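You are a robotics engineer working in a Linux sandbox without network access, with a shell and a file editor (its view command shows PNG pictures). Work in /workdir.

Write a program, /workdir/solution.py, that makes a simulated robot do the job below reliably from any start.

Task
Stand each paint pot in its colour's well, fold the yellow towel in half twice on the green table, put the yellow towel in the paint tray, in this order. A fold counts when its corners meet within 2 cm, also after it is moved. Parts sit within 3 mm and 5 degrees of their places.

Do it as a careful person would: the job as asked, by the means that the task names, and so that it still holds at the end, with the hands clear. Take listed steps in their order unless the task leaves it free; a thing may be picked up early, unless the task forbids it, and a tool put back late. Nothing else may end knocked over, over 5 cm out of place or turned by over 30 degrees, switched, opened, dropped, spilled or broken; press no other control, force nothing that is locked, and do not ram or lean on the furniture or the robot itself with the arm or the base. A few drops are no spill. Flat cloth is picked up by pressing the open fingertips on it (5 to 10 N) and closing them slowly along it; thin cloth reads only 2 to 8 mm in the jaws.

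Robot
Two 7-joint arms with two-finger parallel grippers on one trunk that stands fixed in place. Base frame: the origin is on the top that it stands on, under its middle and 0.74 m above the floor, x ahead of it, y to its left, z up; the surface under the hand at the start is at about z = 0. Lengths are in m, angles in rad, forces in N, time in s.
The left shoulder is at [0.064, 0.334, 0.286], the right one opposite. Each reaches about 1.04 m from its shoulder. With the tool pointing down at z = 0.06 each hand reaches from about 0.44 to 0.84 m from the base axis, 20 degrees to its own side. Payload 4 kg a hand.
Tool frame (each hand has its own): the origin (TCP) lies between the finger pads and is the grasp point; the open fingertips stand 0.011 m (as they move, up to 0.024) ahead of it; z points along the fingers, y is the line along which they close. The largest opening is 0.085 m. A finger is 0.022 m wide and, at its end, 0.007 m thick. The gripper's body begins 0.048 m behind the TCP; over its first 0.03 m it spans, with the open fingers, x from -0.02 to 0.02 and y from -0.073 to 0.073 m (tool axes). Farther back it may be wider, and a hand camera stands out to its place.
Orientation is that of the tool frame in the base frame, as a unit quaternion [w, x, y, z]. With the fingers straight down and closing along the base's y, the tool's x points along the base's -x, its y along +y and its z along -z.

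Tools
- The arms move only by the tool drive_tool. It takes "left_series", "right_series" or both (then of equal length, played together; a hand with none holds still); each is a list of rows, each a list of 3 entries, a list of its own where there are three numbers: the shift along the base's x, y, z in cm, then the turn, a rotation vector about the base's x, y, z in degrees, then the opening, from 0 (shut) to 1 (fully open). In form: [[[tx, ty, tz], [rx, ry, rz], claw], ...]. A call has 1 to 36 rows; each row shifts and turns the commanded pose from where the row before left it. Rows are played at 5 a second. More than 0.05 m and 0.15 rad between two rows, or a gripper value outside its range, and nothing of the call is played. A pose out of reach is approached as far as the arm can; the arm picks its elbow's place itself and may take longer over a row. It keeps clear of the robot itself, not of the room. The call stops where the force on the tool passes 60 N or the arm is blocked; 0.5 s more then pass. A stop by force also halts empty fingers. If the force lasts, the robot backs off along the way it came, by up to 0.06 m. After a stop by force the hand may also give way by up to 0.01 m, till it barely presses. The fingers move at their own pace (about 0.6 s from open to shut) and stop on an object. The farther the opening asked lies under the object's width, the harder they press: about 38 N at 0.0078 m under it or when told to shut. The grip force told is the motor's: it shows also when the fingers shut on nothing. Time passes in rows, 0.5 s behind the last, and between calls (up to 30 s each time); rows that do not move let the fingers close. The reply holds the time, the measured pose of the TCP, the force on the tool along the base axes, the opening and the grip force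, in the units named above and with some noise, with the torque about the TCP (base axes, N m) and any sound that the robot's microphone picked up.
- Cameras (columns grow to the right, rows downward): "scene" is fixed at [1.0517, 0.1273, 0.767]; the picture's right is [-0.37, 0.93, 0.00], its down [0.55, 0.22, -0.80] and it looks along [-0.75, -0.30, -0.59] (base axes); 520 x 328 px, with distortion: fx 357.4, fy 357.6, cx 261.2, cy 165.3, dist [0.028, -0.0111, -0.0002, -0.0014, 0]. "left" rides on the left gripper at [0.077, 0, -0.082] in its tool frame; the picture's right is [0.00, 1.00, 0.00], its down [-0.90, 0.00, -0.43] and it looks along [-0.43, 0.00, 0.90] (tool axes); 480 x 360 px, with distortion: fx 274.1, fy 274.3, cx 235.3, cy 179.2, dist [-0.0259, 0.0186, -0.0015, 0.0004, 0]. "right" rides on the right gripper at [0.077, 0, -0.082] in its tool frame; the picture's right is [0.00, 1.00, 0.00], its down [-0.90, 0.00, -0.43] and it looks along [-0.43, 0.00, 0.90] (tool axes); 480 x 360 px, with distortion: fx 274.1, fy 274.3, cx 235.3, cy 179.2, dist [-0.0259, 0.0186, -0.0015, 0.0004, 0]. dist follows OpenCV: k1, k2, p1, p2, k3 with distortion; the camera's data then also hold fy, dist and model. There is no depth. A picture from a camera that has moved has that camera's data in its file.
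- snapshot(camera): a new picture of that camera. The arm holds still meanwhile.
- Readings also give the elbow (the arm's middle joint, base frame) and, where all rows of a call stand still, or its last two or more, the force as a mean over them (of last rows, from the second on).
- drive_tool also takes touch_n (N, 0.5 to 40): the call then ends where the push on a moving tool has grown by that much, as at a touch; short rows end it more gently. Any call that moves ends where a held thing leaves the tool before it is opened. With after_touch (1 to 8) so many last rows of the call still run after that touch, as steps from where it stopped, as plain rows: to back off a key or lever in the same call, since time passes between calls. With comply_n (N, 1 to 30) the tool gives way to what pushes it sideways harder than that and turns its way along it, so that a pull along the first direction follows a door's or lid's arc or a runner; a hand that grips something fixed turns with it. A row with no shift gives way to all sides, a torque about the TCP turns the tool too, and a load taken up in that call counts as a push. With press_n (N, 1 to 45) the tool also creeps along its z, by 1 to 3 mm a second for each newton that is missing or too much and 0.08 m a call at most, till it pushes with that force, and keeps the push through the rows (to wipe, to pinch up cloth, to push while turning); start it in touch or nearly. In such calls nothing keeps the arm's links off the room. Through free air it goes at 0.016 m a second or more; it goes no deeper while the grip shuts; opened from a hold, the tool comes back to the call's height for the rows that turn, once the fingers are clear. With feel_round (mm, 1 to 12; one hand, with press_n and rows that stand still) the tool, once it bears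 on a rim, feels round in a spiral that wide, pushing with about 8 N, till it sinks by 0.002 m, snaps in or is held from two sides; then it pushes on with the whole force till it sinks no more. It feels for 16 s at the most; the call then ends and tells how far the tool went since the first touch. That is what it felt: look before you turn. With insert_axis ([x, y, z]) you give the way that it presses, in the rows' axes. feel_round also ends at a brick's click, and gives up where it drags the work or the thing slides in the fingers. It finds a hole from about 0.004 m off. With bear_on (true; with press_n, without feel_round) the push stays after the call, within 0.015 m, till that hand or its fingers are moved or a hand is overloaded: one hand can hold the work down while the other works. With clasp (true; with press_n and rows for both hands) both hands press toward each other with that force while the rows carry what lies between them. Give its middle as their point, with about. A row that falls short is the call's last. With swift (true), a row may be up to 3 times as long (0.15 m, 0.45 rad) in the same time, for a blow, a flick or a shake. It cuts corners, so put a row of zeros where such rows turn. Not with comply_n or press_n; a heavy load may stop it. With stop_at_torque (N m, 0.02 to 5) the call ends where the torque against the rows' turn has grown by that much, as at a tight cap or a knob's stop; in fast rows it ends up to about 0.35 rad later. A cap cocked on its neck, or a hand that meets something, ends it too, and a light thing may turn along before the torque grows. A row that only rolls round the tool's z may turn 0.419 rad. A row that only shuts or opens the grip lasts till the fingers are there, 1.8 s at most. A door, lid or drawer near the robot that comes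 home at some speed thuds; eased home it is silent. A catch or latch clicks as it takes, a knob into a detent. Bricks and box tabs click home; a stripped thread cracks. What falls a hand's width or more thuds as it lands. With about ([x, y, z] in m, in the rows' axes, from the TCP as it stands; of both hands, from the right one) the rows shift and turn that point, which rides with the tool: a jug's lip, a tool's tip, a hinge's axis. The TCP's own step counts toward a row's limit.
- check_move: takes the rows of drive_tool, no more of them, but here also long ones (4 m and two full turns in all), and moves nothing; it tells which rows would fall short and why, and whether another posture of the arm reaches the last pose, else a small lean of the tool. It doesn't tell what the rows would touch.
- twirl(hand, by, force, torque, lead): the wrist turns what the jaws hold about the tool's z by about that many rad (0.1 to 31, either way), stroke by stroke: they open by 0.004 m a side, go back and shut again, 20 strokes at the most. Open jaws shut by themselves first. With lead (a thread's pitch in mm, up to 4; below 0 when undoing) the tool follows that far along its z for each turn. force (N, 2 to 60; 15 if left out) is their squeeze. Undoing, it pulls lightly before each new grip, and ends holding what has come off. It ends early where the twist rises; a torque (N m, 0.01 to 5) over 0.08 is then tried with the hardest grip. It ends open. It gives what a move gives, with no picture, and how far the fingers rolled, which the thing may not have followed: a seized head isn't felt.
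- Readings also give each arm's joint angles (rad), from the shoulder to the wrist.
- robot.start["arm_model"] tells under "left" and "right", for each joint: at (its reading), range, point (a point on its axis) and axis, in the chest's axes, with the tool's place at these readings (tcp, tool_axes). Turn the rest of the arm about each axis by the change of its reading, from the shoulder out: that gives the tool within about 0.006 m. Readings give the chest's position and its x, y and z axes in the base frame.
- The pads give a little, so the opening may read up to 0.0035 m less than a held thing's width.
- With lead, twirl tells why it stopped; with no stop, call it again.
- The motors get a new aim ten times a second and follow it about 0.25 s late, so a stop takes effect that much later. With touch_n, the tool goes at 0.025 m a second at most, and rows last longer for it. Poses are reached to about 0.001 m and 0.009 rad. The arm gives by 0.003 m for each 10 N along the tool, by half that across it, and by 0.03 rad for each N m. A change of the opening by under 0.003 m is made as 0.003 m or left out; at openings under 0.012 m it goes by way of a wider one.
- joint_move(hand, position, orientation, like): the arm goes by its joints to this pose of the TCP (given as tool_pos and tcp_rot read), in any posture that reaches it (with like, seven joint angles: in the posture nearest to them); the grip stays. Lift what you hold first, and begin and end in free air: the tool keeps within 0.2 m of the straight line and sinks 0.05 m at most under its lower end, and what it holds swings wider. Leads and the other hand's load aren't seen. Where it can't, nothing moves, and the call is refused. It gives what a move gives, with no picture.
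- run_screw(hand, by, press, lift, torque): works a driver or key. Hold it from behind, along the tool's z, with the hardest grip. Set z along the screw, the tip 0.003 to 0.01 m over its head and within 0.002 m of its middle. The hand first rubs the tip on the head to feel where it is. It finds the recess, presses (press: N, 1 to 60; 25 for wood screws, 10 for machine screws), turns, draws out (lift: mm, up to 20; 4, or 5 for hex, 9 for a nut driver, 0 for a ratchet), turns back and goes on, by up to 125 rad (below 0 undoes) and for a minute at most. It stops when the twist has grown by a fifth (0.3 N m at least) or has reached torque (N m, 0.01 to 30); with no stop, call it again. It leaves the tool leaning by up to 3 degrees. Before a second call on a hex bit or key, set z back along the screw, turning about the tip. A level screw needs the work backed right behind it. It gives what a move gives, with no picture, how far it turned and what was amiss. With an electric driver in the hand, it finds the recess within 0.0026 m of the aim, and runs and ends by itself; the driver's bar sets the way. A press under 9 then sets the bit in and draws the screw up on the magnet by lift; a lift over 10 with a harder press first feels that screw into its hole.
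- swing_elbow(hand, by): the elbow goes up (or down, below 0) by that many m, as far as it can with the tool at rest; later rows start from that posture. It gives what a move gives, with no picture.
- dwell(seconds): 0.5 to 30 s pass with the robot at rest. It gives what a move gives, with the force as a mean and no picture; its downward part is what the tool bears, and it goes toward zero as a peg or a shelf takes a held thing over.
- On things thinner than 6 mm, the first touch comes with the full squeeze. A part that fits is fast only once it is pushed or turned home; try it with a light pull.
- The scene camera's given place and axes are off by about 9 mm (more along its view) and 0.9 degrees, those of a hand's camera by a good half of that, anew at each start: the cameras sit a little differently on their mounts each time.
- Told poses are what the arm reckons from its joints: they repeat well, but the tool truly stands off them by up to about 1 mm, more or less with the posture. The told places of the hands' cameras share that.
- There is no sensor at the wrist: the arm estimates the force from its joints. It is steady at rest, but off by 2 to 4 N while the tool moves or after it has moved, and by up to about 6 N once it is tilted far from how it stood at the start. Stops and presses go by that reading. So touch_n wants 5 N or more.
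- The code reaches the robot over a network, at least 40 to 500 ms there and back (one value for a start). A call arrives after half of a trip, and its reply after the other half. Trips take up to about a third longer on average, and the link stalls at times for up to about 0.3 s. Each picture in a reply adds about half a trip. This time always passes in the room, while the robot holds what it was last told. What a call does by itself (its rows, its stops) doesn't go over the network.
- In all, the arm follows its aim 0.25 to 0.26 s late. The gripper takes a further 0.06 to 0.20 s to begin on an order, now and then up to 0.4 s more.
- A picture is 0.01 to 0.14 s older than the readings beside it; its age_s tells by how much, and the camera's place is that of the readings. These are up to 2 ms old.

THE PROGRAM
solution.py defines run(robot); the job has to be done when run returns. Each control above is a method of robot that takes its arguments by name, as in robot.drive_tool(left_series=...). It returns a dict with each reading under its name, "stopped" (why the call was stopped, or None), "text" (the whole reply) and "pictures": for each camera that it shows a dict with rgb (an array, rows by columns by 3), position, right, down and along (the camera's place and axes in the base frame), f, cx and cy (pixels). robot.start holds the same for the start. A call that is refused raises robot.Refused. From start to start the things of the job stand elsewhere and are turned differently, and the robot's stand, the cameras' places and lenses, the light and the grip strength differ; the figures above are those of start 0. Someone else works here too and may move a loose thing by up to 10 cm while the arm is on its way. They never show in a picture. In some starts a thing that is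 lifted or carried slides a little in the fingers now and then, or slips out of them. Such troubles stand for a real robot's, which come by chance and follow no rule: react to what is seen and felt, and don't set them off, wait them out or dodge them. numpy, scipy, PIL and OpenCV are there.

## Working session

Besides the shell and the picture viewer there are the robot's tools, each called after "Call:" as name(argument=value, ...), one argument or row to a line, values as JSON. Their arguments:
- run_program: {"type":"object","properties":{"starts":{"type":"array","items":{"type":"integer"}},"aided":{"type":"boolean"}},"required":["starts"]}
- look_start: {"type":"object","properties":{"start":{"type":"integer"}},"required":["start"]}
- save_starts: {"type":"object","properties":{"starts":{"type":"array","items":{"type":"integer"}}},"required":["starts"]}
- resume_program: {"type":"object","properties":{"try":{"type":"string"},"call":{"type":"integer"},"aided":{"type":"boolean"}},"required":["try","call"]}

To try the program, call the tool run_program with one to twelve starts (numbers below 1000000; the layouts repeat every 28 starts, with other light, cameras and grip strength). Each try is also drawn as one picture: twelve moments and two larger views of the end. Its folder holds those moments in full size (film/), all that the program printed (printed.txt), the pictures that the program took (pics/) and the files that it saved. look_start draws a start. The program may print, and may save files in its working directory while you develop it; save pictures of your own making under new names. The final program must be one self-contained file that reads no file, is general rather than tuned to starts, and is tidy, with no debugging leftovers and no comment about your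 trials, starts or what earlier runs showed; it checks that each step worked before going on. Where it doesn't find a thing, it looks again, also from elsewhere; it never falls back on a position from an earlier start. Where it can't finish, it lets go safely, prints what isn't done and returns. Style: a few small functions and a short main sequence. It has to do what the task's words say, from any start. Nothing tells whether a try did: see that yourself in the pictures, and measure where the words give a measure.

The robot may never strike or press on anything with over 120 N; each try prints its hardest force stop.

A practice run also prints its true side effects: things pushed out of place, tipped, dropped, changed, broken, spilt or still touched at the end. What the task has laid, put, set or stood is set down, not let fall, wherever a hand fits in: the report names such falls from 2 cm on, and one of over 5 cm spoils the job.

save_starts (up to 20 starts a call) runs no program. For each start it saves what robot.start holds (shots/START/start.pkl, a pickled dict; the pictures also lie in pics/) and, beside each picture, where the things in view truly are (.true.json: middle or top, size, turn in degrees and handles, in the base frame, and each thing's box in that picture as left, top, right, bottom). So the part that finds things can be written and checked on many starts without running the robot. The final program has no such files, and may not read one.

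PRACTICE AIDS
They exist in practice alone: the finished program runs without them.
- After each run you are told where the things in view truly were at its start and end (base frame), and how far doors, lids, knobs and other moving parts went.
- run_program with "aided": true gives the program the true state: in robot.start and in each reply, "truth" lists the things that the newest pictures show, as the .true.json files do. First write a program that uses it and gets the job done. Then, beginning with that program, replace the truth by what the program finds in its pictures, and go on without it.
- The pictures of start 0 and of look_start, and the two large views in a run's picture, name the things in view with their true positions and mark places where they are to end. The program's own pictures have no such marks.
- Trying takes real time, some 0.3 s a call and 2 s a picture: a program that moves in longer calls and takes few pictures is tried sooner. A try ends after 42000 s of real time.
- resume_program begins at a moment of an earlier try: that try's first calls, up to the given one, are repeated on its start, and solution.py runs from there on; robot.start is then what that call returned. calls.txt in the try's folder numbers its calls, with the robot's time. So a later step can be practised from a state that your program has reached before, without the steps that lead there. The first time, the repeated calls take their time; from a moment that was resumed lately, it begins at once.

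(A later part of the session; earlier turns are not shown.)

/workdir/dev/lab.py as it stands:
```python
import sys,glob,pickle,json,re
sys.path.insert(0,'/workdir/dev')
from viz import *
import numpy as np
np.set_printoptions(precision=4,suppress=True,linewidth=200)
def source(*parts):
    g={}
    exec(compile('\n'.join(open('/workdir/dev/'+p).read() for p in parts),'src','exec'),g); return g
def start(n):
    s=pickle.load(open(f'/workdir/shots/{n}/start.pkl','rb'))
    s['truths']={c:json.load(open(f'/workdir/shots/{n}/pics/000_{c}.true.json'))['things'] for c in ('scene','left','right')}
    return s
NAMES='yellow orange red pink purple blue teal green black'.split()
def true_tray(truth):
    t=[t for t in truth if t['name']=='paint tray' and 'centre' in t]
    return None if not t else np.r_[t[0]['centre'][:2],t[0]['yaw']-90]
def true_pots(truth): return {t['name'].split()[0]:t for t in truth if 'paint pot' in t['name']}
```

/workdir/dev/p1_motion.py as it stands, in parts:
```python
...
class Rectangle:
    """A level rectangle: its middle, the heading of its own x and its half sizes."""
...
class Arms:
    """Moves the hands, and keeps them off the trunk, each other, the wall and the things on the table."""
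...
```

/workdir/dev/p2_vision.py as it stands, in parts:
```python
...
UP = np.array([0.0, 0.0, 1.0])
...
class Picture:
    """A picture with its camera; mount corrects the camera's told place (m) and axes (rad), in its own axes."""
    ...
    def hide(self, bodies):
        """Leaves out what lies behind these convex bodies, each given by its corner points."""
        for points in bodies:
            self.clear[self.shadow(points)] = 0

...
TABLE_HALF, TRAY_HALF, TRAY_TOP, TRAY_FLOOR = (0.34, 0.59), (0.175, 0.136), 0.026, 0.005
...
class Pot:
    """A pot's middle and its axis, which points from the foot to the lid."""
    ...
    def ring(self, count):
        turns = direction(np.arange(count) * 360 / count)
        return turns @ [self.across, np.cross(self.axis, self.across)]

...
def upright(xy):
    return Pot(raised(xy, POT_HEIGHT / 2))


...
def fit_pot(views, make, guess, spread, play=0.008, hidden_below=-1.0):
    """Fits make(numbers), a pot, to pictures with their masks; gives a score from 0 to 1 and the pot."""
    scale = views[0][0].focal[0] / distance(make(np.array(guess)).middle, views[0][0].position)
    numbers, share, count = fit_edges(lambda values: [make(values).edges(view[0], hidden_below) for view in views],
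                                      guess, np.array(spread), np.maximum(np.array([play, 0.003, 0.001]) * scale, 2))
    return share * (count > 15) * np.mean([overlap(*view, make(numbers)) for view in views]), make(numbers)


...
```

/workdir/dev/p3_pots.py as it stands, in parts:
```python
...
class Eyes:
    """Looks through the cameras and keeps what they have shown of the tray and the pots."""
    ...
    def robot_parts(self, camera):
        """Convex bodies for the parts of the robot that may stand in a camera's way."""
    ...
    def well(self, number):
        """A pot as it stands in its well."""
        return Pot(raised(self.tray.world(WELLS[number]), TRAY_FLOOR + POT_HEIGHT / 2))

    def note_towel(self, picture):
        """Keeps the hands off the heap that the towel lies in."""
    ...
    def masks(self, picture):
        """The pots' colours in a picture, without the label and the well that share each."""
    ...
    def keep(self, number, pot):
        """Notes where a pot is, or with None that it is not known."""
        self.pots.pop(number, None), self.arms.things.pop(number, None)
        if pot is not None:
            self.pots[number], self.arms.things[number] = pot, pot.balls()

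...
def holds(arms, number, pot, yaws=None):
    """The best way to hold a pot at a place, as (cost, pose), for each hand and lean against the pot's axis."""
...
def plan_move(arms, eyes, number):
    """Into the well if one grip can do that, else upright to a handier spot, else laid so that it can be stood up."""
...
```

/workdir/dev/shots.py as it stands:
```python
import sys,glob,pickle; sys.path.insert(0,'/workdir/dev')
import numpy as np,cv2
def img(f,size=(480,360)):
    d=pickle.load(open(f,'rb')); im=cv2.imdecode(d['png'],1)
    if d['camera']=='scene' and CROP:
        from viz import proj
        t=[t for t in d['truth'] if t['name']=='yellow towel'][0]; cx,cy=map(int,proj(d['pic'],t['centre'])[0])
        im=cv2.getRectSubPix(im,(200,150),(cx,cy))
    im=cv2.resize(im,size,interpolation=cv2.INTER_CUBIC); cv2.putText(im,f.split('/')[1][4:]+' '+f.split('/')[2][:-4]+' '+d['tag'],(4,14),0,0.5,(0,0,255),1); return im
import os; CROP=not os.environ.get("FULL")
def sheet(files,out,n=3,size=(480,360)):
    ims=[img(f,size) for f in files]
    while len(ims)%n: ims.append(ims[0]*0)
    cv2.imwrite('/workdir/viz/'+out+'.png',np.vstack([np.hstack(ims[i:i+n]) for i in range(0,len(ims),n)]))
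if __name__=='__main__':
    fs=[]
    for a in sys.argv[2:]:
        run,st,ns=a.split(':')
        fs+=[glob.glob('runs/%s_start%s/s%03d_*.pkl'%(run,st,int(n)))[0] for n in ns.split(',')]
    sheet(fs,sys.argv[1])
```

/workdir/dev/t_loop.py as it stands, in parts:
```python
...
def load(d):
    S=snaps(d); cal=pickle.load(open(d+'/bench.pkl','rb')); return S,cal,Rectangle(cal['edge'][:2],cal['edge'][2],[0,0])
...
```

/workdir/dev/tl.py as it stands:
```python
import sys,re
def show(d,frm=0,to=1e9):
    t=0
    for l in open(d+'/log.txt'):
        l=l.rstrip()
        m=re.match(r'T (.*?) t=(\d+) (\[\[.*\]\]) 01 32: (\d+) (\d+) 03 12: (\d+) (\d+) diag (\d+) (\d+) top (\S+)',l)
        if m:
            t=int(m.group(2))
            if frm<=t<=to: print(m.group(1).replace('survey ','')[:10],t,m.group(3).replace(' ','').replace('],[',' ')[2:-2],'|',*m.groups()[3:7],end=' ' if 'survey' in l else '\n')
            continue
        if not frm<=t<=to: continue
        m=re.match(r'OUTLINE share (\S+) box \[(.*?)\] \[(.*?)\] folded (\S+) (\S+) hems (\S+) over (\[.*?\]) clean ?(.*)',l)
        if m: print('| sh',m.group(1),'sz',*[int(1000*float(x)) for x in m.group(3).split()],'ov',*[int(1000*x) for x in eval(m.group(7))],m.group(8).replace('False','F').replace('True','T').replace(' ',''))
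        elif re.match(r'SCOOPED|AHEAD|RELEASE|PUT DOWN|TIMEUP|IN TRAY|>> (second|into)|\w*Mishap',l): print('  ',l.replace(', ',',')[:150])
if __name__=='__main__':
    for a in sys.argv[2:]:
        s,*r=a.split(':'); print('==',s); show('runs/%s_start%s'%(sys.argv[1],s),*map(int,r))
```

```bash
cd /workdir; python3 dev/tl.py 027 310 | tail -40 | cut -c1-220; echo; python3 dev/tl.py 027 123 | tail -50 | cut -c1-220
```

```text
draw_over_ 596 -331,-41,9 -278,17,8 -67,74,6 -63,76,5 | 79 5 292 218 | sh 0.21 sz 256 163 ov -135 -185 []
pull_apart 613 -227,-157,17 -163,-105,4 26,-90,-10 34,-101,-35 | 83 28 272 190 | sh 0.36 sz 269 180 ov 19 21 [(-87,216,F)]
draw_over_ 633 -90,-1,2 -242,52,7 -66,232,3 14,-8,-85 | 161 268 136 252 | sh 0.44 sz 301 328 ov -59 11 []
haul_in 644 -149,-30,2 -269,58,6 -60,192,3 16,-42,3 | 149 246 166 248 | sh 0.56 sz 301 311 ov -61 13 []
offer_hem 648 -149,-30,2 -269,58,6 -60,192,3 16,-42,3 | 149 246 166 248 | sh 0.64 sz 303 311 ov -59 13 []
pull_apart 660 -192,-89,2 -260,71,4 -14,174,3 -45,-122,3 | 173 298 151 266 | sh 0.68 sz 306 328 ov -15 -39 [(99,220,T),(-87,212,F)]
draw_over_ 675 -248,-120,2 -261,76,3 -19,95,2 -109,-193,3 | 196 302 157 243 | sh 0.41 sz 297 293 ov -51 -95 [(-105,218,F)]
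haul_in 695 -108,-21,3 -286,-62,3 -334,175,2 -60,132,3 | 183 278 160 242 | sh 0.71 sz 329 303 ov -61 -61 [(0,210,F)]
draw_over_ 714 -9,-188,1 -241,-105,5 -280,152,2 24,104,-1 | 247 308 294 260 | sh 0.61 sz 346 302 ov 21 -3 [(-6,295,T)]
haul_in 724 -60,-165,1 -248,-102,19 -291,152,2 -49,130,3 | 199 243 295 258 | sh 0.70 sz 290 313 ov -49 -57 [(0,292,T)]
offer_hem 734 21,-144,-8 -216,-95,5 -292,151,2 17,148,1 | 243 309 292 257 | sh 0.83 sz 350 308 ov 17 23 [(0,294,T),(-174,241,F)]
   SCOOPED [1,1] [0.015 0.019] [([0.005,0.116,0.006],0.0016),([0.005,-0.116,0.009],0.0021)]
scooped 747 16,-139,31 -209,-96,5 -290,149,2 12,146,18 | 231 302 285 258
hang 753 36,-139,339 46,-152,-56 24,138,-69 36,146,327 | 395 396 285 291
   AHEAD [[-0.037,0.131],[-0.049,-0.155]] 0.004 tips [[-0.125,0.116,0.086],[-0.126,-0.116,0.085]]
ahead 759 -122,-140,109 -58,-163,3 -35,129,1 -122,145,98 | 126 131 285 293
   AHEAD [[-0.037,0.131],[-0.051,-0.167]] 0.004 tips [[-0.117,0.112,0.102],[-0.13,-0.121,0.102]]
ahead 762 -126,-144,125 -58,-163,3 -35,129,1 -114,141,114 | 141 138 285 293
   AHEAD [[-0.035,0.135],[-0.047,-0.131]] 0.006 tips [[-0.052,0.104,0.009],[-0.068,-0.13,0.011]]
ahead 764 -57,-152,33 -54,-164,3 -34,129,1 -46,133,21 | 32 24 286 294
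   RELEASE 1 [([-0.052,0.104,0.009],0.0016),([-0.068,-0.13,0.011],0.0016)]
release 764 -57,-152,33 -54,-164,3 -34,129,1 -46,133,21 | 32 24 286 294
ahead 774 -42,-157,2 -54,-164,2 -34,129,1 -37,134,3 | 14 6 291 294 | sh 0.52 sz 208 305 ov -35 -39 
   >> second_fold []
bring_to_e 792 5,100,1 11,90,2 -280,99,1 -287,94,3 | 12 9 292 291 | sh 0.49 sz 314 202 ov 13 15 
   SCOOPED [1,1] [0.013 0.015] [([0.005,0.084,0.008],0.0023),([0.005,-0.073,0.008],0.0023)]
scooped 805 10,98,16 11,87,19 -272,98,1 -279,92,3 | 11 9 289 284
   AHEAD [[-0.201,0.095],[-0.205,-0.107]] 0.007 tips [[-0.095,0.079,0.08],[-0.095,-0.079,0.08]]
ahead 809 -94,93,89 -94,82,92 -190,94,1 -197,89,3 | 11 9 134 133
   RELEASE -1 [([-0.193,0.077,0.012],0.0023),([-0.193,-0.079,0.014],0.0029)]
release 812 -192,89,22 -192,79,24 -203,95,1 -211,90,4 | 10 10 26 30
ahead 822 -212,89,5 -208,83,7 -204,94,1 -211,89,3 | 7 9 2 13 | sh 0.27 sz 161 205 ov -61 -71 
   >> into_tray []
bring_to_e 836 14,75,5 9,70,6 18,68,-2 14,75,3 | 7 9 2 12 | sh 0.21 sz 204 156 ov 17 21 
   SCOOPED [1,1] [0.015 0.019] [([0.005,0.057,0.012],0.0044),([0.005,-0.059,0.01],0.0047)]
scooped 849 11,73,23 9,67,22 10,67,19 10,72,20 | 6 5 3 3
   RELEASE 1 [([-0.143,0.578,0.02],0.0039),([-0.145,0.462,0.017],0.0047)]
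release 864 -138,593,30 -139,587,29 -138,587,27 -138,593,28 | 6 6 2 2
   IN TRAY None
tray 875 -123,593,11 -128,588,12 -122,588,6 -125,594,9 | 7 8 3 9

== 123
 405 -252,-138,2 -151,-22,1 -205,116,1 -358,6,1 | 154 188 179 148 | sh 0.26 sz 212 212 ov -143 -189 []
pull_apart 424 -142,83,1 -109,-61,1 11,65,-37 -94,154,1 | 148 143 86 178 | sh 0.27 sz 223 206 ov 19 7 []
draw_over_ 439 -272,49,1 -216,-198,2 14,-175,0 -12,0,1 | 253 177 265 231 | sh 0.54 sz 331 242 ov -13 11 [(-93,202,F)]
offer_hem 459 -275,-212,1 -22,-151,2 -18,76,1 -181,55,3 | 260 164 283 227 | sh 0.57 sz 247 322 ov -3 -47 [(-6,200,F)]
haul_in 471 -205,-190,1 30,-80,-12 -2,145,1 -166,80,3 | 260 176 273 228 | sh 0.58 sz 244 332 ov 17 15 [(0,224,F),(-177,222,F)]
   SCOOPED [-1,-1] [0.019 0.015] [([0.005,0.113,0.01],0.0027),([0.005,-0.14,0.008],0.0027)]
scooped 486 -185,-195,1 20,-95,-43 8,144,1 -165,81,1 | 232 184 277 243
hang 493 21,-179,121 88,-125,207 34,143,192 31,99,102 | 122 100 279 274
   PUT DOWN <run_path>.Mishap: the towel is not smooth yet and has to be taken by its other hem
   RELEASE 0 [([-0.251,0.125,0.025],0.0024),([-0.25,-0.126,0.024],0.0027)]
release 511 -170,-183,1 -205,-84,12 -209,141,1 -168,103,17 | 106 58 286 225
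scoop 521 -170,-183,1 -201,-87,10 -209,141,1 -168,103,17 | 101 58 286 228 | sh 0.32 sz 137 328 ov -161 -167 [(-3,268,T)]
offer_hem 535 5,-148,1 -24,-50,9 -37,178,1 10,142,16 | 103 61 290 229 | sh 0.32 sz 136 328 ov 19 7 [(-3,286,F)]
   SCOOPED [-1,-1] [0.017 0.013] [([0.005,0.106,0.006],0.0017),([0.004,-0.118,0.007],0.0017)]
scooped 550 9,-146,16 -18,-51,9 -38,177,1 3,140,22 | 99 59 286 229
hang 558 35,-139,325 14,-111,-60 3,165,-63 24,144,324 | 387 388 283 276
   AHEAD [[-0.035,0.157],[-0.039,-0.139]] 0.013 tips [[-0.125,0.112,0.085],[-0.126,-0.112,0.085]]
ahead 565 -125,-140,95 -52,-129,17 -36,158,1 -132,146,96 | 107 136 286 288
   AHEAD [[-0.033,0.159],[-0.039,-0.139]] 0.013 tips [[-0.116,0.126,0.102],[-0.114,-0.098,0.101]]
ahead 568 -112,-126,111 -52,-129,17 -35,158,1 -123,160,113 | 112 142 286 288
   AHEAD [[-0.025,0.133],[-0.041,-0.141]] 0.016 tips [[-0.05,0.127,0.01],[-0.05,-0.098,0.01]]
ahead 572 -46,-126,19 -52,-132,15 -23,157,1 -52,162,24 | 9 37 288 291
   RELEASE 1 [([-0.05,0.127,0.01],0.0017),([-0.05,-0.098,0.01],0.0017)]
release 572 -46,-126,19 -52,-132,15 -23,157,1 -52,162,25 | 9 38 288 291
ahead 582 -37,-127,8 -47,-135,11 -23,157,1 -42,162,16 | 13 25 289 293 | sh 0.52 sz 205 309 ov -23 -37 
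   >> second_fold []
bring_to_e 604 -2,91,10 7,80,12 -283,104,1 -288,83,16 | 14 26 286 291 | sh 0.51 sz 314 204 ov 11 9 
bring_to_e 616 3,104,9 12,94,11 -282,104,1 -286,83,16 | 14 26 290 294 | sh 0.52 sz 314 202 ov 17 19 
   SCOOPED [-1,-1] [0.015 0.017] [([0.004,0.074,0.01],0.0031),([0.005,-0.07,0.008],0.0027)]
scooped 630 9,103,17 12,96,22 -273,101,1 -277,81,16 | 9 25 287 286
   AHEAD [[-0.201,0.103],[-0.199,-0.097]] 0.008 tips [[-0.095,0.072,0.079],[-0.095,-0.072,0.08]]
ahead 634 -96,102,87 -94,94,93 -192,102,1 -196,82,16 | 10 25 124 135
   RELEASE -1 [([-0.19,0.08,0.012],0.0024),([-0.186,-0.064,0.012],0.0027)]
release 638 -196,109,19 -191,102,27 -203,104,1 -207,86,13 | 12 22 26 29
ahead 650 -206,109,2 -207,104,4 -204,104,1 -212,90,4 | 5 16 20 4 | sh 0.26 sz 158 205 ov -59 -63 
   >> into_tray []
bring_to_e 666 21,70,-1 15,72,2 14,70,-8 3,78,3 | 7 17 20 10 | sh 0.26 sz 207 154 ov 21 23 
   SCOOPED [1,1] [0.019 0.021] [([0.005,0.054,0.014],0.0041),([0.005,-0.054,0.015],0.0051)]
scooped 680 16,66,35 15,66,35 10,65,21 6,75,14 | 1 13 25 15
   RELEASE 1 [([-0.134,0.401,0.02],0.0041),([-0.134,0.293,0.022],0.0048)]
release 694 -123,411,40 -124,412,40 -128,412,27 -132,422,20 | 1 13 25 14
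   IN TRAY (np.float64(0.23),array([0.016,0.014,2.291]),array([0.192,0.154]))
tray 707 -108,415,6 -108,412,9 -119,414,9 -125,423,11 | 4 11 19 11
```

```bash
cd /workdir; sed -n 53,70p runs/027_start326/log.txt | cut -c1-200; grep -n "stopped\|force" runs/027_start123/log.txt | cut -c1-330 | head; grep -n "snap\|IN TRAY\|TRAY" runs/027_start310/log.txt | tail -22 | cut -c1-100
```

```text
[29] t=122.5 r=336 R 36  [0.2448, -0.5252, 0.2802] F [1.7, 0.1, 0.3] gap 0.0852 q [0.4, -0.2, 1.1, 2.0, 0.2, 1.2, -0.2]  
[30] t=123.3 r=338 R 1  [0.2335, -0.5362, 0.2806] F [1.5, 0.2, -0.6] gap 0.0852 q [0.4, -0.2, 1.1, 2.0, 0.2, 1.2, -0.2]  
[32] t=132.6 r=357 L 23  [0.1358, -0.0596, 0.1118] F [1.3, -0.3, -0.4] gap 0.0532 q [1.0, 1.0, -0.6, 1.3, 0.4, 1.6, -0.4]  
[33] snap left 
NOTED [('black', np.float64(6.3)), ('green', np.float64(1.8))]
CONFIRM black True [ 0.09   -0.062   0.0235] [0. 0. 1.] true [ 0.084 -0.064  0.024  0.   ]
PLAN black (np.float64(10.3), 'left', array([  0.093,  -0.067,   0.05 , 120.   , -36.   ,   0.   ]), array([  0.139,   0.409,   0.055, 179.94 , -36.   ,   0.   ]), array([0., 0., 1.]))
[35] t=137.7 r=369 L 5  [0.092, -0.0672, 0.1121] F [2.7, 0.0, -0.2] gap 0.0532 q [1.3, 0.9, -0.0, 1.4, -0.2, 1.5, -0.2]  
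[36] snap left 
NOTED [('green', np.float64(2.3))]
CONFIRM black False [ 0.0921 -0.0646  0.0235] [0. 0. 1.] true [ 0.043 -0.071  0.024  0.   ]
SEARCH black [ 0.09  -0.062]
[37] t=140.6 r=378 L 8  [0.0895, -0.0573, 0.1582] F [0.9, -0.8, 1.5] gap 0.0852 q [1.4, 0.4, -0.1, 1.9, 0.0, 0.8, -0.2]  
[38] snap left 
[39] t=145.0 r=392 L 17  [0.0943, -0.0623, 0.158] F [0.4, -0.2, 2.3] gap 0.0852 q [1.1, 0.4, -0.5, 1.9, 0.3, 0.9, 1.4]  
[40] snap left 
INSPECT black [ 0.09  -0.062] (array([ 0.0426, -0.0706,  0.0272]), array([-0.013 ,  0.0168, -0.9998])) true [ 0.043 -0.071  0.024  0.   ]
PLAN black None
115:[65] t=186.0 r=539 L 6 {'touch_n': 10} [0.1742, 0.0591, 0.0556] F [1.3, -0.1, 1.6] gap 0.0333 q [0.3, 0.8, -1.0, 2.2, 0.8, 0.7, 1.3] stopped in row 6 (left hand): the force on the tool changed by as much as was asked; the commanded pose now li 
338:[176] t=414.8 r=1318 L 12 {'press_n': 8} [0.4073, -0.0953, 0.0266] F [1.8, 0.1, -0.4] gap 0.0129 q [0.8, 0.9, -0.0, 1.5, -0.0, 0.8, -1.9] stopped in row 12 (right hand): the force on the tool passed its limit at 62 N (the readings are from after th 
339:[176] t=414.8 r=1318 R 12 {'press_n': 8} [0.2372, -0.3863, 0.0297] F [-1.5, 0.5, -0.1] gap 0.0122 q [-0.4, 0.6, -0.1, 2.3, 0.0, 0.6, -1.2] stopped in row 12 (right hand): the force on the tool passed its limit at 62 N (the readings are from after th 
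845:[413] snap left ahead
846:[414] snap right ahead
852:[416] snap scene release
860:[420] snap left ahead
861:[421] snap right ahead
879:[428] snap left bring_to_edge
880:[429] snap right bring_to_edge
892:[434] snap left scooped
893:[435] snap right scooped
900:[438] snap scene release
909:[445] snap left towel_in_tray
911:TRAY True [ 0.2791  0.5017 -0.439 ]
912:IN TRAY None
916:[448] snap left towel_in_tray
917:[449] snap right towel_in_tray
918:[450] snap scene towel_in_tray
921:[452] snap left towel_in_tray
922:[453] snap right towel_in_tray
923:[454] snap scene towel_in_tray
926:[456] snap left towel_in_tray
927:[457] snap right towel_in_tray
928:[458] snap scene towel_in_tray
```

```bash
cd /workdir; FULL=1 python3 dev/shots.py a27 027:326:33,36,38,40 027:310:445 027:123:176 2>&1 | tail -1; FULL=1 python3 dev/shots.py a27 027:326:33,36,38,40 027:310:445; sed -n 330,345p runs/027_start123/log.txt | cut -c1-420
```

```text
IndexError: list index out of range
>> haul_in [] 
>> pull_apart [-1, -70] 
[173] t=408.7 r=1249 L 8  [0.1853, -0.1486, 0.1103] F [1.4, 0.4, 0.0] gap 0.0129 q [1.4, 0.6, 0.1, 1.8, 0.0, 0.7, -2.4]  
[173] t=408.7 r=1249 R 8  [0.291, -0.2749, 0.1101] F [-0.6, -0.1, 0.2] gap 0.0122 q [0.0, 0.4, -0.1, 2.3, -0.1, 0.8, -1.7]  
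[174] t=410.3 r=1257 L 4  [0.1872, -0.1491, 0.0301] F [0.8, 0.5, 1.6] gap 0.0129 q [1.4, 0.7, 0.1, 1.8, 0.0, 0.5, -2.4]  
[174] t=410.3 r=1257 R 4  [0.2903, -0.2754, 0.0306] F [0.3, -0.4, 0.5] gap 0.0122 q [0.0, 0.6, -0.1, 2.3, -0.1, 0.5, -1.6]  
[175] t=411.6 r=1273 L 3 {'press_n': 8} [0.1876, -0.1491, 0.0274] F [-0.5, 0.8, 5.0] gap 0.0129 q [1.4, 0.7, 0.1, 1.8, 0.0, 0.5, -2.4]  
[175] t=411.6 r=1273 R 3 {'press_n': 8} [0.2902, -0.2755, 0.0279] F [1.6, -0.7, 8.9] gap 0.0119 q [0.0, 0.6, -0.1, 2.3, -0.1, 0.4, -1.6]  
[176] t=414.8 r=1318 L 12 {'press_n': 8} [0.4073, -0.0953, 0.0266] F [1.8, 0.1, -0.4] gap 0.0129 q [0.8, 0.9, -0.0, 1.5, -0.0, 0.8, -1.9] stopped in row 12 (right hand): the force on the tool passed its limit at 62 N (the readings are from after th 
[176] t=414.8 r=1318 R 12 {'press_n': 8} [0.2372, -0.3863, 0.0297] F [-1.5, 0.5, -0.1] gap 0.0122 q [-0.4, 0.6, -0.1, 2.3, 0.0, 0.6, -1.2] stopped in row 12 (right hand): the force on the tool passed its limit at 62 N (the readings are from after th 
[177] t=416.1 r=1335 L 3 {'press_n': 8} [0.4589, -0.0582, 0.0261] F [-0.4, -1.8, 9.6] gap 0.0129 q [0.8, 0.9, -0.0, 1.4, -0.0, 0.8, -1.8]  
[177] t=416.1 r=1335 R 3 {'press_n': 8} [0.2193, -0.4133, 0.0282] F [2.1, 5.1, 9.4] gap 0.0122 q [-0.5, 0.6, -0.1, 2.3, 0.0, 0.6, -1.1]  
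[178] t=418.0 r=1356 L 5  [0.4584, -0.0561, 0.1012] F [0.6, 0.4, -0.1] gap 0.0129 q [0.8, 0.8, 0.0, 1.4, -0.0, 1.0, -1.8]  
[178] t=418.0 r=1356 R 5  [0.2179, -0.4141, 0.1056] F [-1.2, 0.2, -0.4] gap 0.0122 q [-0.5, 0.4, -0.1, 2.3, 0.0, 0.9, -1.1]  
SLIDE True [[[-0.312, 0.016, 0.0], [-0.04, 0.113, 0.0]], [[-0.215, -0.107, 0.0], [-0.29, -0.243, 0.0]]]
[179] t=421.4 r=1367 L 7  [0.3921, -0.0767, 0.2901] F [1.3, 0.5, 2.0] gap 0.0847 q [0.9, 0.6, 0.1, 1.0, -0.2, 1.6, -2.3]  
```

View /workdir/viz/a27.png

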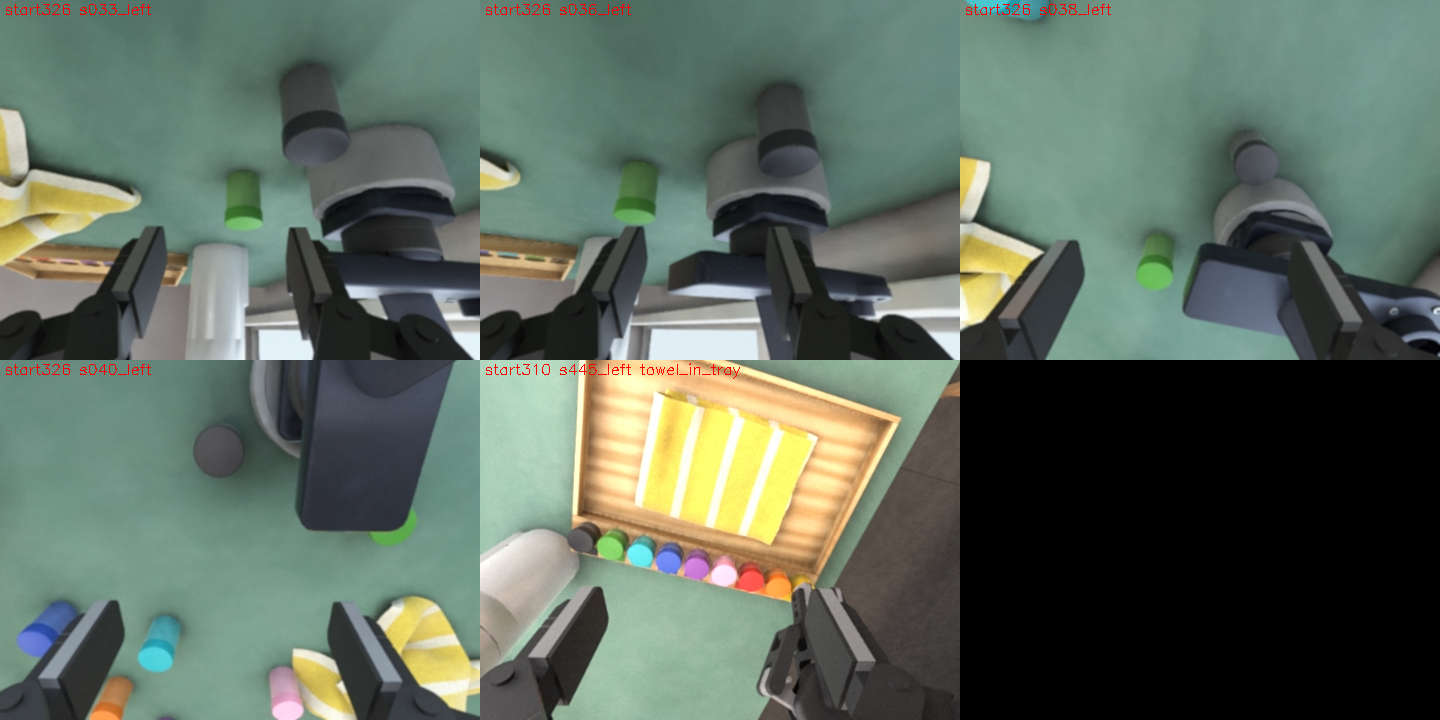

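```bash
cd /workdir; cat > dev/t_27.py <<'E'
from lab import *
import cv2
g=source('p1_motion.py','p2_vision.py','p3_pots.py','p4_towel.py','p5_main.py'); globals().update({k:v for k,v in g.items() if k not in('NAMES',)})
def pic(run,st,n,cal=True):
    f=glob.glob(f'/workdir/runs/{run}_start{st}/s{n:03d}_*.pkl')[0]; d=pickle.load(open(f,'rb')); p=dict(d['pic'],rgb=cv2.imdecode(d['png'],1)[:,:,::-1])
    c=pickle.load(open(f'/workdir/runs/{run}_start{st}/cal.pkl','rb'))
    return Picture(p,c['mounts'][d['camera']]),c,d
if __name__=='__main__':
    P,c,d=pic('027',310,445); print(P.balance)
    for x,y in((210,100),(250,110),(175,80),(230,112),(130,100),(350,100),(250,280)): print(x,y,P.rgb[y,x],P.colours[y,x])
    import os
    for st in sorted(os.listdir('/workdir/runs')):
        if st[:3] in('019','020','027'):
            out=[]
            for cam in('left','right'):
                fs=sorted(glob.glob(f'/workdir/runs/{st}/s*_{cam}.pkl'))[-12:]
                vals=[]
                for f in fs:
                    d=pickle.load(open(f,'rb')); P=Picture(dict(d['pic'],rgb=cv2.imdecode(d['png'],1)[:,:,::-1]))
                    y=(P.colours[...,1]>0.55)&(P.colours[...,0]<0.15)&(P.colours[...,0]>-0.25)&(P.colours[...,2]>0)
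                    if y.sum()>3000: vals.append((P.balance[0],np.percentile(P.colours[y][:,0],10),(P.rgb[y][:,0]>250).mean()))
                if vals: v=np.array(vals); out.append('%s bal %.2f p10 %.2f clip %.2f'%(cam,np.median(v[:,0]),v[:,1].min(),v[:,2].max()))
            print(st,out)
E
cd dev; python3 t_27.py; grep -h INSPECT ../runs/01[6-9]_start*/log.txt ../runs/02*_start*/log.txt | grep -v None | awk '{print $(NF-1),$NF}' | tr -d ']' | awk '{print ($2==""?$1:$2)}' | sort -n | uniq -c
```

```text
[0.1293 0.0325 5.2577]
210 100 [255. 255. 218.] [-0.1291  0.1323  0.3144]
250 110 [250. 246. 130.] [-0.1131  0.5607  0.2987]
175 80 [254. 251. 188.] [-0.1205  0.2484  0.3115]
230 112 [255. 255. 118.] [-0.1284  0.7073  0.3132]
130 100 [254. 205. 144.] [0.0729 0.3079 0.3064]
350 100 [254. 211. 137.] [0.0479 0.3755 0.3078]
250 280 [144. 177. 152.] [-0.3229  0.1127 -0.032 ]
019_start57 ['left bal 0.03 p10 0.00 clip 0.00', 'right bal 0.04 p10 -0.01 clip 0.24']
019_start60 ['left bal 0.09 p10 0.00 clip 0.03', 'right bal 0.03 p10 -0.00 clip 0.00']
019_start63 ['left bal 0.15 p10 -0.01 clip 0.01', 'right bal 0.07 p10 -0.02 clip 0.05']
019_start68 ['left bal 0.12 p10 0.01 clip 0.01', 'right bal 0.12 p10 -0.03 clip 0.38']
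019_start72 ['left bal 0.08 p10 -0.01 clip 0.42', 'right bal 0.12 p10 -0.02 clip 0.73']
019_start73 ['left bal 0.10 p10 -0.03 clip 0.80', 'right bal 0.06 p10 -0.01 clip 0.00']
019_start76 ['left bal 0.07 p10 0.00 clip 0.57', 'right bal 0.09 p10 -0.01 clip 0.00']
019_start78 ['left bal 0.05 p10 -0.01 clip 0.01', 'right bal 0.08 p10 -0.01 clip 0.01']
019_start79 ['left bal 0.10 p10 -0.01 clip 0.31', 'right bal 0.08 p10 -0.01 clip 0.07']
019_start81 ['left bal 0.05 p10 0.00 clip 0.02', 'right bal 0.03 p10 -0.00 clip 0.03']
019_start82 ['left bal 0.10 p10 -0.01 clip 0.00', 'right bal 0.03 p10 -0.02 clip 0.30']
019_start93 ['left bal 0.06 p10 -0.01 clip 0.00', 'right bal 0.05 p10 -0.01 clip 0.01']
020_start112 ['left bal 0.12 p10 -0.01 clip 0.62', 'right bal 0.07 p10 -0.01 clip 0.61']
020_start115 ['left bal 0.07 p10 0.01 clip 0.00', 'right bal 0.04 p10 -0.00 clip 0.00']
020_start117 ['left bal 0.04 p10 0.01 clip 0.01', 'right bal 0.07 p10 -0.00 clip 0.00']
020_start118 ['left bal 0.11 p10 -0.06 clip 0.69', 'right bal 0.05 p10 0.00 clip 0.00']
020_start120 ['left bal 0.03 p10 0.02 clip 0.00', 'right bal 0.05 p10 0.02 clip 0.02']
020_start123 []
020_start126 ['left bal 0.08 p10 -0.05 clip 0.45', 'right bal 0.07 p10 0.02 clip 0.02']
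020_start131 ['left bal 0.11 p10 -0.03 clip 0.51', 'right bal 0.08 p10 0.02 clip 0.00']
020_start136 ['left bal 0.10 p10 -0.02 clip 0.24', 'right bal 0.11 p10 0.01 clip 0.00']
020_start139 ['left bal 0.06 p10 0.00 clip 0.25', 'right bal 0.09 p10 -0.01 clip 0.00']
020_start57 ['left bal 0.03 p10 0.00 clip 0.00', 'right bal 0.04 p10 -0.01 clip 0.28']
020_start93 ['left bal 0.06 p10 -0.00 clip 0.00', 'right bal 0.05 p10 -0.01 clip 0.00']
027_start118 ['left bal 0.11 p10 -0.04 clip 0.57', 'right bal 0.05 p10 -0.01 clip 0.39']
027_start120 ['left bal 0.03 p10 0.04 clip 0.00', 'right bal 0.06 p10 0.00 clip 0.00']
027_start123 ['left bal 0.08 p10 -0.00 clip 0.03', 'right bal 0.06 p10 -0.01 clip 0.03']
027_start126 ['left bal 0.08 p10 -0.03 clip 0.77', 'right bal 0.07 p10 -0.00 clip 0.07']
027_start131 ['left bal 0.11 p10 -0.08 clip 0.93', 'right bal 0.09 p10 -0.01 clip 0.33']
027_start136 ['left bal 0.10 p10 -0.10 clip 0.99', 'right bal 0.11 p10 -0.02 clip 0.00']
027_start310 ['left bal 0.13 p10 -0.14 clip 0.96', 'right bal 0.11 p10 -0.02 clip 0.72']
027_start318 ['left bal 0.09 p10 -0.01 clip 0.00', 'right bal 0.09 p10 -0.01 clip 0.00']
027_start321 ['left bal 0.05 p10 -0.01 clip 0.00', 'right bal 0.11 p10 -0.11 clip 0.96']
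027_start323 ['left bal 0.03 p10 0.00 clip 0.07', 'right bal 0.05 p10 -0.01 clip 0.02']
027_start326 ['right bal 0.13 p10 -0.04 clip 0.44']
027_start329 ['left bal 0.06 p10 -0.01 clip 0.14', 'right bal 0.06 p10 -0.00 clip 0.00']
     90 0.
      1 3.
     29 35.
      1 55.
     60 89.
      1 90.
```

```bash
cd /workdir/dev; grep -h INSPECT ../runs/01[6-9]_start*/log.txt ../runs/02*_start*/log.txt | grep -- '-0\.9[0-9]* *\]))' | cut -c1-200 | head; cat > t_27b.py <<'E'
from t_27 import *
class R:
    def __init__(s,d): s.start=d['reading']
def eyes_for(run,st,n):
    P,c,d=pic(run,st,n); a=Arms(R(d)); e=Eyes(a); e.mounts=c['mounts']; e.palette=c['palette']; e.tray=Rectangle(c['tray'][:2],c['tray'][2],TRAY_HALF); a.table=Rectangle(c['table'][:2],c['table'][2],TABLE_HALF)
    P.hide(e.robot_parts(d['camera'])); return P,a,e,d
if __name__=='__main__':
    views=[]
    for n in(38,40):
        P,a,e,d=eyes_for('027',326,n); views.append((P,e.masks(P)[0]))
    middle=np.array([.043,-.071,.025])
    def turned_from(axis):
        start = Pot(middle, axis)
        return lambda numbers: Pot(middle + numbers[:3], axis + numbers[3:] @ start.ring(4)[:2])
    for ax in(UP,-UP):
        s,p=fit_pot(views,turned_from(ax),np.zeros(5),[0.008]*3+[0.3]*2); print(s,p.middle,p.axis)
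    # the plan
    P,a,e,d=eyes_for('027',326,[int(f.split('/')[-1][1:4]) for f in sorted(glob.glob('/workdir/runs/027_start326/s*_left.pkl'))][-1])
    e.note_towel(pic('027',326,int(sorted(glob.glob('/workdir/runs/027_start326/s*_scene.pkl'))[0].split('/')[-1][1:4]))[0])
    for k in range(1,9): e.seated.add(k); e.keep(k,e.well(k))
    for pot in(Pot([.1595,-.1707,.0172],[.7078,-.7063,.0104]),Pot([0.1584,-0.1693,0.0168],[0.9994,0.0055,0.0336]),upright([.043,-.071])):
        e.keep(0,pot); t=holds(a,0,pot); print('takes',{k:(round(v[0],1),v[1][3:5].round().tolist()) for k,v in t.items()})
        m=plan_move(a,e,0); print(m and (m.cost,m.hand,m.take,m.put,m.target.middle,m.target.axis))
    print('well',holds(a,0,e.well(0),e.tray.yaw+np.array([0,180])).keys())
    print('upright there',{k:(round(v[0],1),v[1][3:5].round().tolist()) for k,v in holds(a,0,upright([.1595,-.17])).items()})
E
python3 t_27b.py
```

```text
INSPECT black [ 0.1644 -0.7287] (array([ 0.1639, -0.7327,  0.028 ]), array([-0.1348,  0.0242, -0.9906])) true [ 0.166 -0.731  0.024  0.   ]
INSPECT black [ 0.1687 -0.7248] (array([ 0.1678, -0.732 ,  0.0275]), array([-0.1478,  0.0287, -0.9886])) true [ 0.17  -0.731  0.024  0.   ]
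INSPECT purple [0.3708 0.0126] (array([ 0.386 , -0.069 ,  0.0232]), array([ 0.0451, -0.0536, -0.9975])) true [ 0.388  0.011  0.097 35.   ]
INSPECT purple [ 0.386 -0.069] (array([ 0.3892, -0.0702,  0.0233]), array([ 0.0991, -0.0391, -0.9943])) true [ 0.388  0.011  0.097 35.   ]
INSPECT purple [ 0.3892 -0.0702] (array([ 0.3889, -0.0701,  0.0233]), array([ 0.0769, -0.0413, -0.9962])) true [ 0.388  0.011  0.097 35.   ]
INSPECT purple [ 0.3889 -0.0701] (array([ 0.3884, -0.0696,  0.0231]), array([ 0.0604, -0.0118, -0.9981])) true [ 0.388  0.011  0.097 35.   ]
INSPECT purple [ 0.3884 -0.0696] (array([ 0.3881, -0.0698,  0.0234]), array([ 0.0474, -0.0176, -0.9987])) true [ 0.388  0.011  0.097 35.   ]
INSPECT purple [ 0.3881 -0.0698] (array([ 0.3883, -0.0697,  0.026 ]), array([ 0.0625, -0.0175, -0.9979])) true [ 0.388  0.011  0.097 35.   ]
INSPECT purple [ 0.3883 -0.0697] (array([ 0.3882, -0.0697,  0.0254]), array([ 0.0496, -0.0217, -0.9985])) true [ 0.388  0.011  0.097 35.   ]
INSPECT purple [ 0.3882 -0.0697] (array([ 0.388 , -0.0698,  0.0258]), array([ 0.054 , -0.0268, -0.9982])) true [ 0.388  0.011  0.097 35.   ]
0.6742669377897303 [ 0.0431 -0.0703  0.024 ] [-0.0317 -0.0114  0.9994]
0.6109433696782489 [ 0.0426 -0.0707  0.0272] [-0.0151  0.0133 -0.9998]
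takes {('left', np.int64(-60)): (np.float64(6.3), [-45.0, 29.0]), ('left', np.int64(-120)): (np.float64(5.6), [-45.0, -31.0]), ('left', np.int64(-108)): (np.float64(5.4), [-45.0, -19.0]), ('left', np.int64(120)): (np.float64(4.6), [135.0, 31.0]), ('left', np.int64(-72)): (np.float64(4.6), [-45.0, 17.0]), ('left', np.int64(108)): (np.float64(4.3), [135.0, 19.0]), ('left', np.int64(60)): (np.float64(3.3), [135.0, -29.0]), ('left', np.int64(-96)): (np.float64(2.7), [-45.0, -7.0]), ('left', np.int64(-84)): (np.float64(2.6), [-45.0, 5.0]), ('left', np.int64(72)): (np.float64(2.3), [135.0, -17.0]), ('left', np.int64(96)): (np.float64(1.5), [135.0, 7.0]), ('left', np.int64(84)): (np.float64(1.3), [135.0, -5.0]), ('right', np.int64(48)): (np.float64(8.3), [135.0, -41.0]), ('right', np.int64(-120)): (np.float64(7.5), [-45.0, -31.0])}
(np.float64(12.80097615009019), 'left', array([  0.1731,  -0.1843,   0.0296, 135.0608,  -5.4041,   0.    ]), array([  0.1732,  -0.1836,   0.0291, 135.    ,  -6.    ,   0.    ]), array([ 0.1595, -0.17  ,  0.0167]), array([ 0.7071, -0.7071,  0.    ]))
takes {('left', np.int64(48)): (np.float64(7.1), [180.0, -40.0]), ('left', np.int64(-36)): (np.float64(6.3), [0.0, 52.0]), ('left', np.int64(-48)): (np.float64(5.2), [0.0, 40.0]), ('left', np.int64(120)): (np.float64(4.2), [180.0, 32.0]), ('left', np.int64(-60)): (np.float64(4.2), [0.0, 28.0]), ('left', np.int64(-120)): (np.float64(4.1), [0.0, -32.0]), ('left', np.int64(60)): (np.float64(3.5), [180.0, -28.0]), ('left', np.int64(-108)): (np.float64(3.2), [0.0, -20.0]), ('left', np.int64(108)): (np.float64(3.2), [180.0, 20.0]), ('left', np.int64(-72)): (np.float64(3.1), [0.0, 16.0]), ('left', np.int64(72)): (np.float64(2.6), [180.0, -16.0]), ('left', np.int64(-96)): (np.float64(2.3), [0.0, -8.0]), ('left',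 np.int64(96)): (np.float64(2.1), [180.0, 8.0]), ('left', np.int64(-84)): (np.float64(2.0), [0.0, 4.0]), ('left', np.int64(84)): (np.float64(1.7), [180.0, -4.0]), ('right', np.int64(48)): (np.float64(6.5), [180.0, -40.0]), ('right', np.int64(72)): (np.float64(6.0), [180.0, -16.0]), ('right', np.int64(60)): (np.float64(3.4), [180.0, -28.0])}
(np.float64(13.166067632392572), 'left', array([  0.1773,  -0.1692,   0.029 , 180.3153,  -4.0745,   0.    ]), array([  0.1732,  -0.1836,   0.0291, 135.    ,  -6.    ,   0.    ]), array([ 0.1595, -0.17  ,  0.0167]), array([ 0.7071, -0.7071,  0.    ]))
takes {('left', np.int64(60)): (np.float64(10.1), [315.0, 60.0]), ('left', np.int64(48)): (np.float64(8.9), [315.0, 48.0]), ('left', np.int64(24)): (np.float64(8.2), [300.0, 24.0]), ('left', np.int64(36)): (np.float64(7.7), [315.0, 36.0]), ('left', np.int64(-48)): (np.float64(7.6), [135.0, -48.0]), ('left', np.int64(-36)): (np.float64(6.4), [135.0, -36.0]), ('left', np.int64(-24)): (np.float64(2.7), [120.0, -24.0]), ('left', np.int64(-12)): (np.float64(1.6), [105.0, -12.0]), ('left', np.int64(0)): (np.float64(0.6), [105.0, 0.0]), ('right', np.int64(0)): (np.float64(5.8), [120.0, 0.0])}
(np.float64(23.347686935466726), 'left', array([  0.0472,  -0.0752,   0.0498, 135.    , -36.    ,   0.    ]), array([ 0.0859, -0.1199,  0.0272,  0.    , 54.    ,  0.    ]), array([ 0.0596, -0.1199,  0.0167]), array([1., 0., 0.]))
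well dict_keys([])
upright there {('left', np.int64(60)): (np.float64(6.8), [15.0, 60.0]), ('left', np.int64(48)): (np.float64(5.6), [30.0, 48.0]), ('left', np.int64(36)): (np.float64(4.2), [60.0, 36.0]), ('left', np.int64(-36)): (np.float64(3.9), [150.0, -36.0]), ('left', np.int64(-48)): (np.float64(7.1), [165.0, -48.0]), ('left', np.int64(-24)): (np.float64(2.5), [105.0, -24.0]), ('left', np.int64(-12)): (np.float64(1.5), [105.0, -12.0]), ('left', np.int64(24)): (np.float64(3.2), [150.0, 24.0]), ('left', np.int64(12)): (np.float64(1.7), [120.0, 12.0]), ('left', np.int64(0)): (np.float64(0.6), [105.0, 0.0]), ('right', np.int64(-48)): (np.float64(6.3), [240.0, -48.0]), ('right', np.int64(-36)): (np.float64(3.2), [240.0, -36.0]), ('right', np.int64(-24)): (np.float64(2.2), [240.0, -24.0]), ('right', np.int64(-12)): (np.float64(5.3), [240.0, -12.0])}
```

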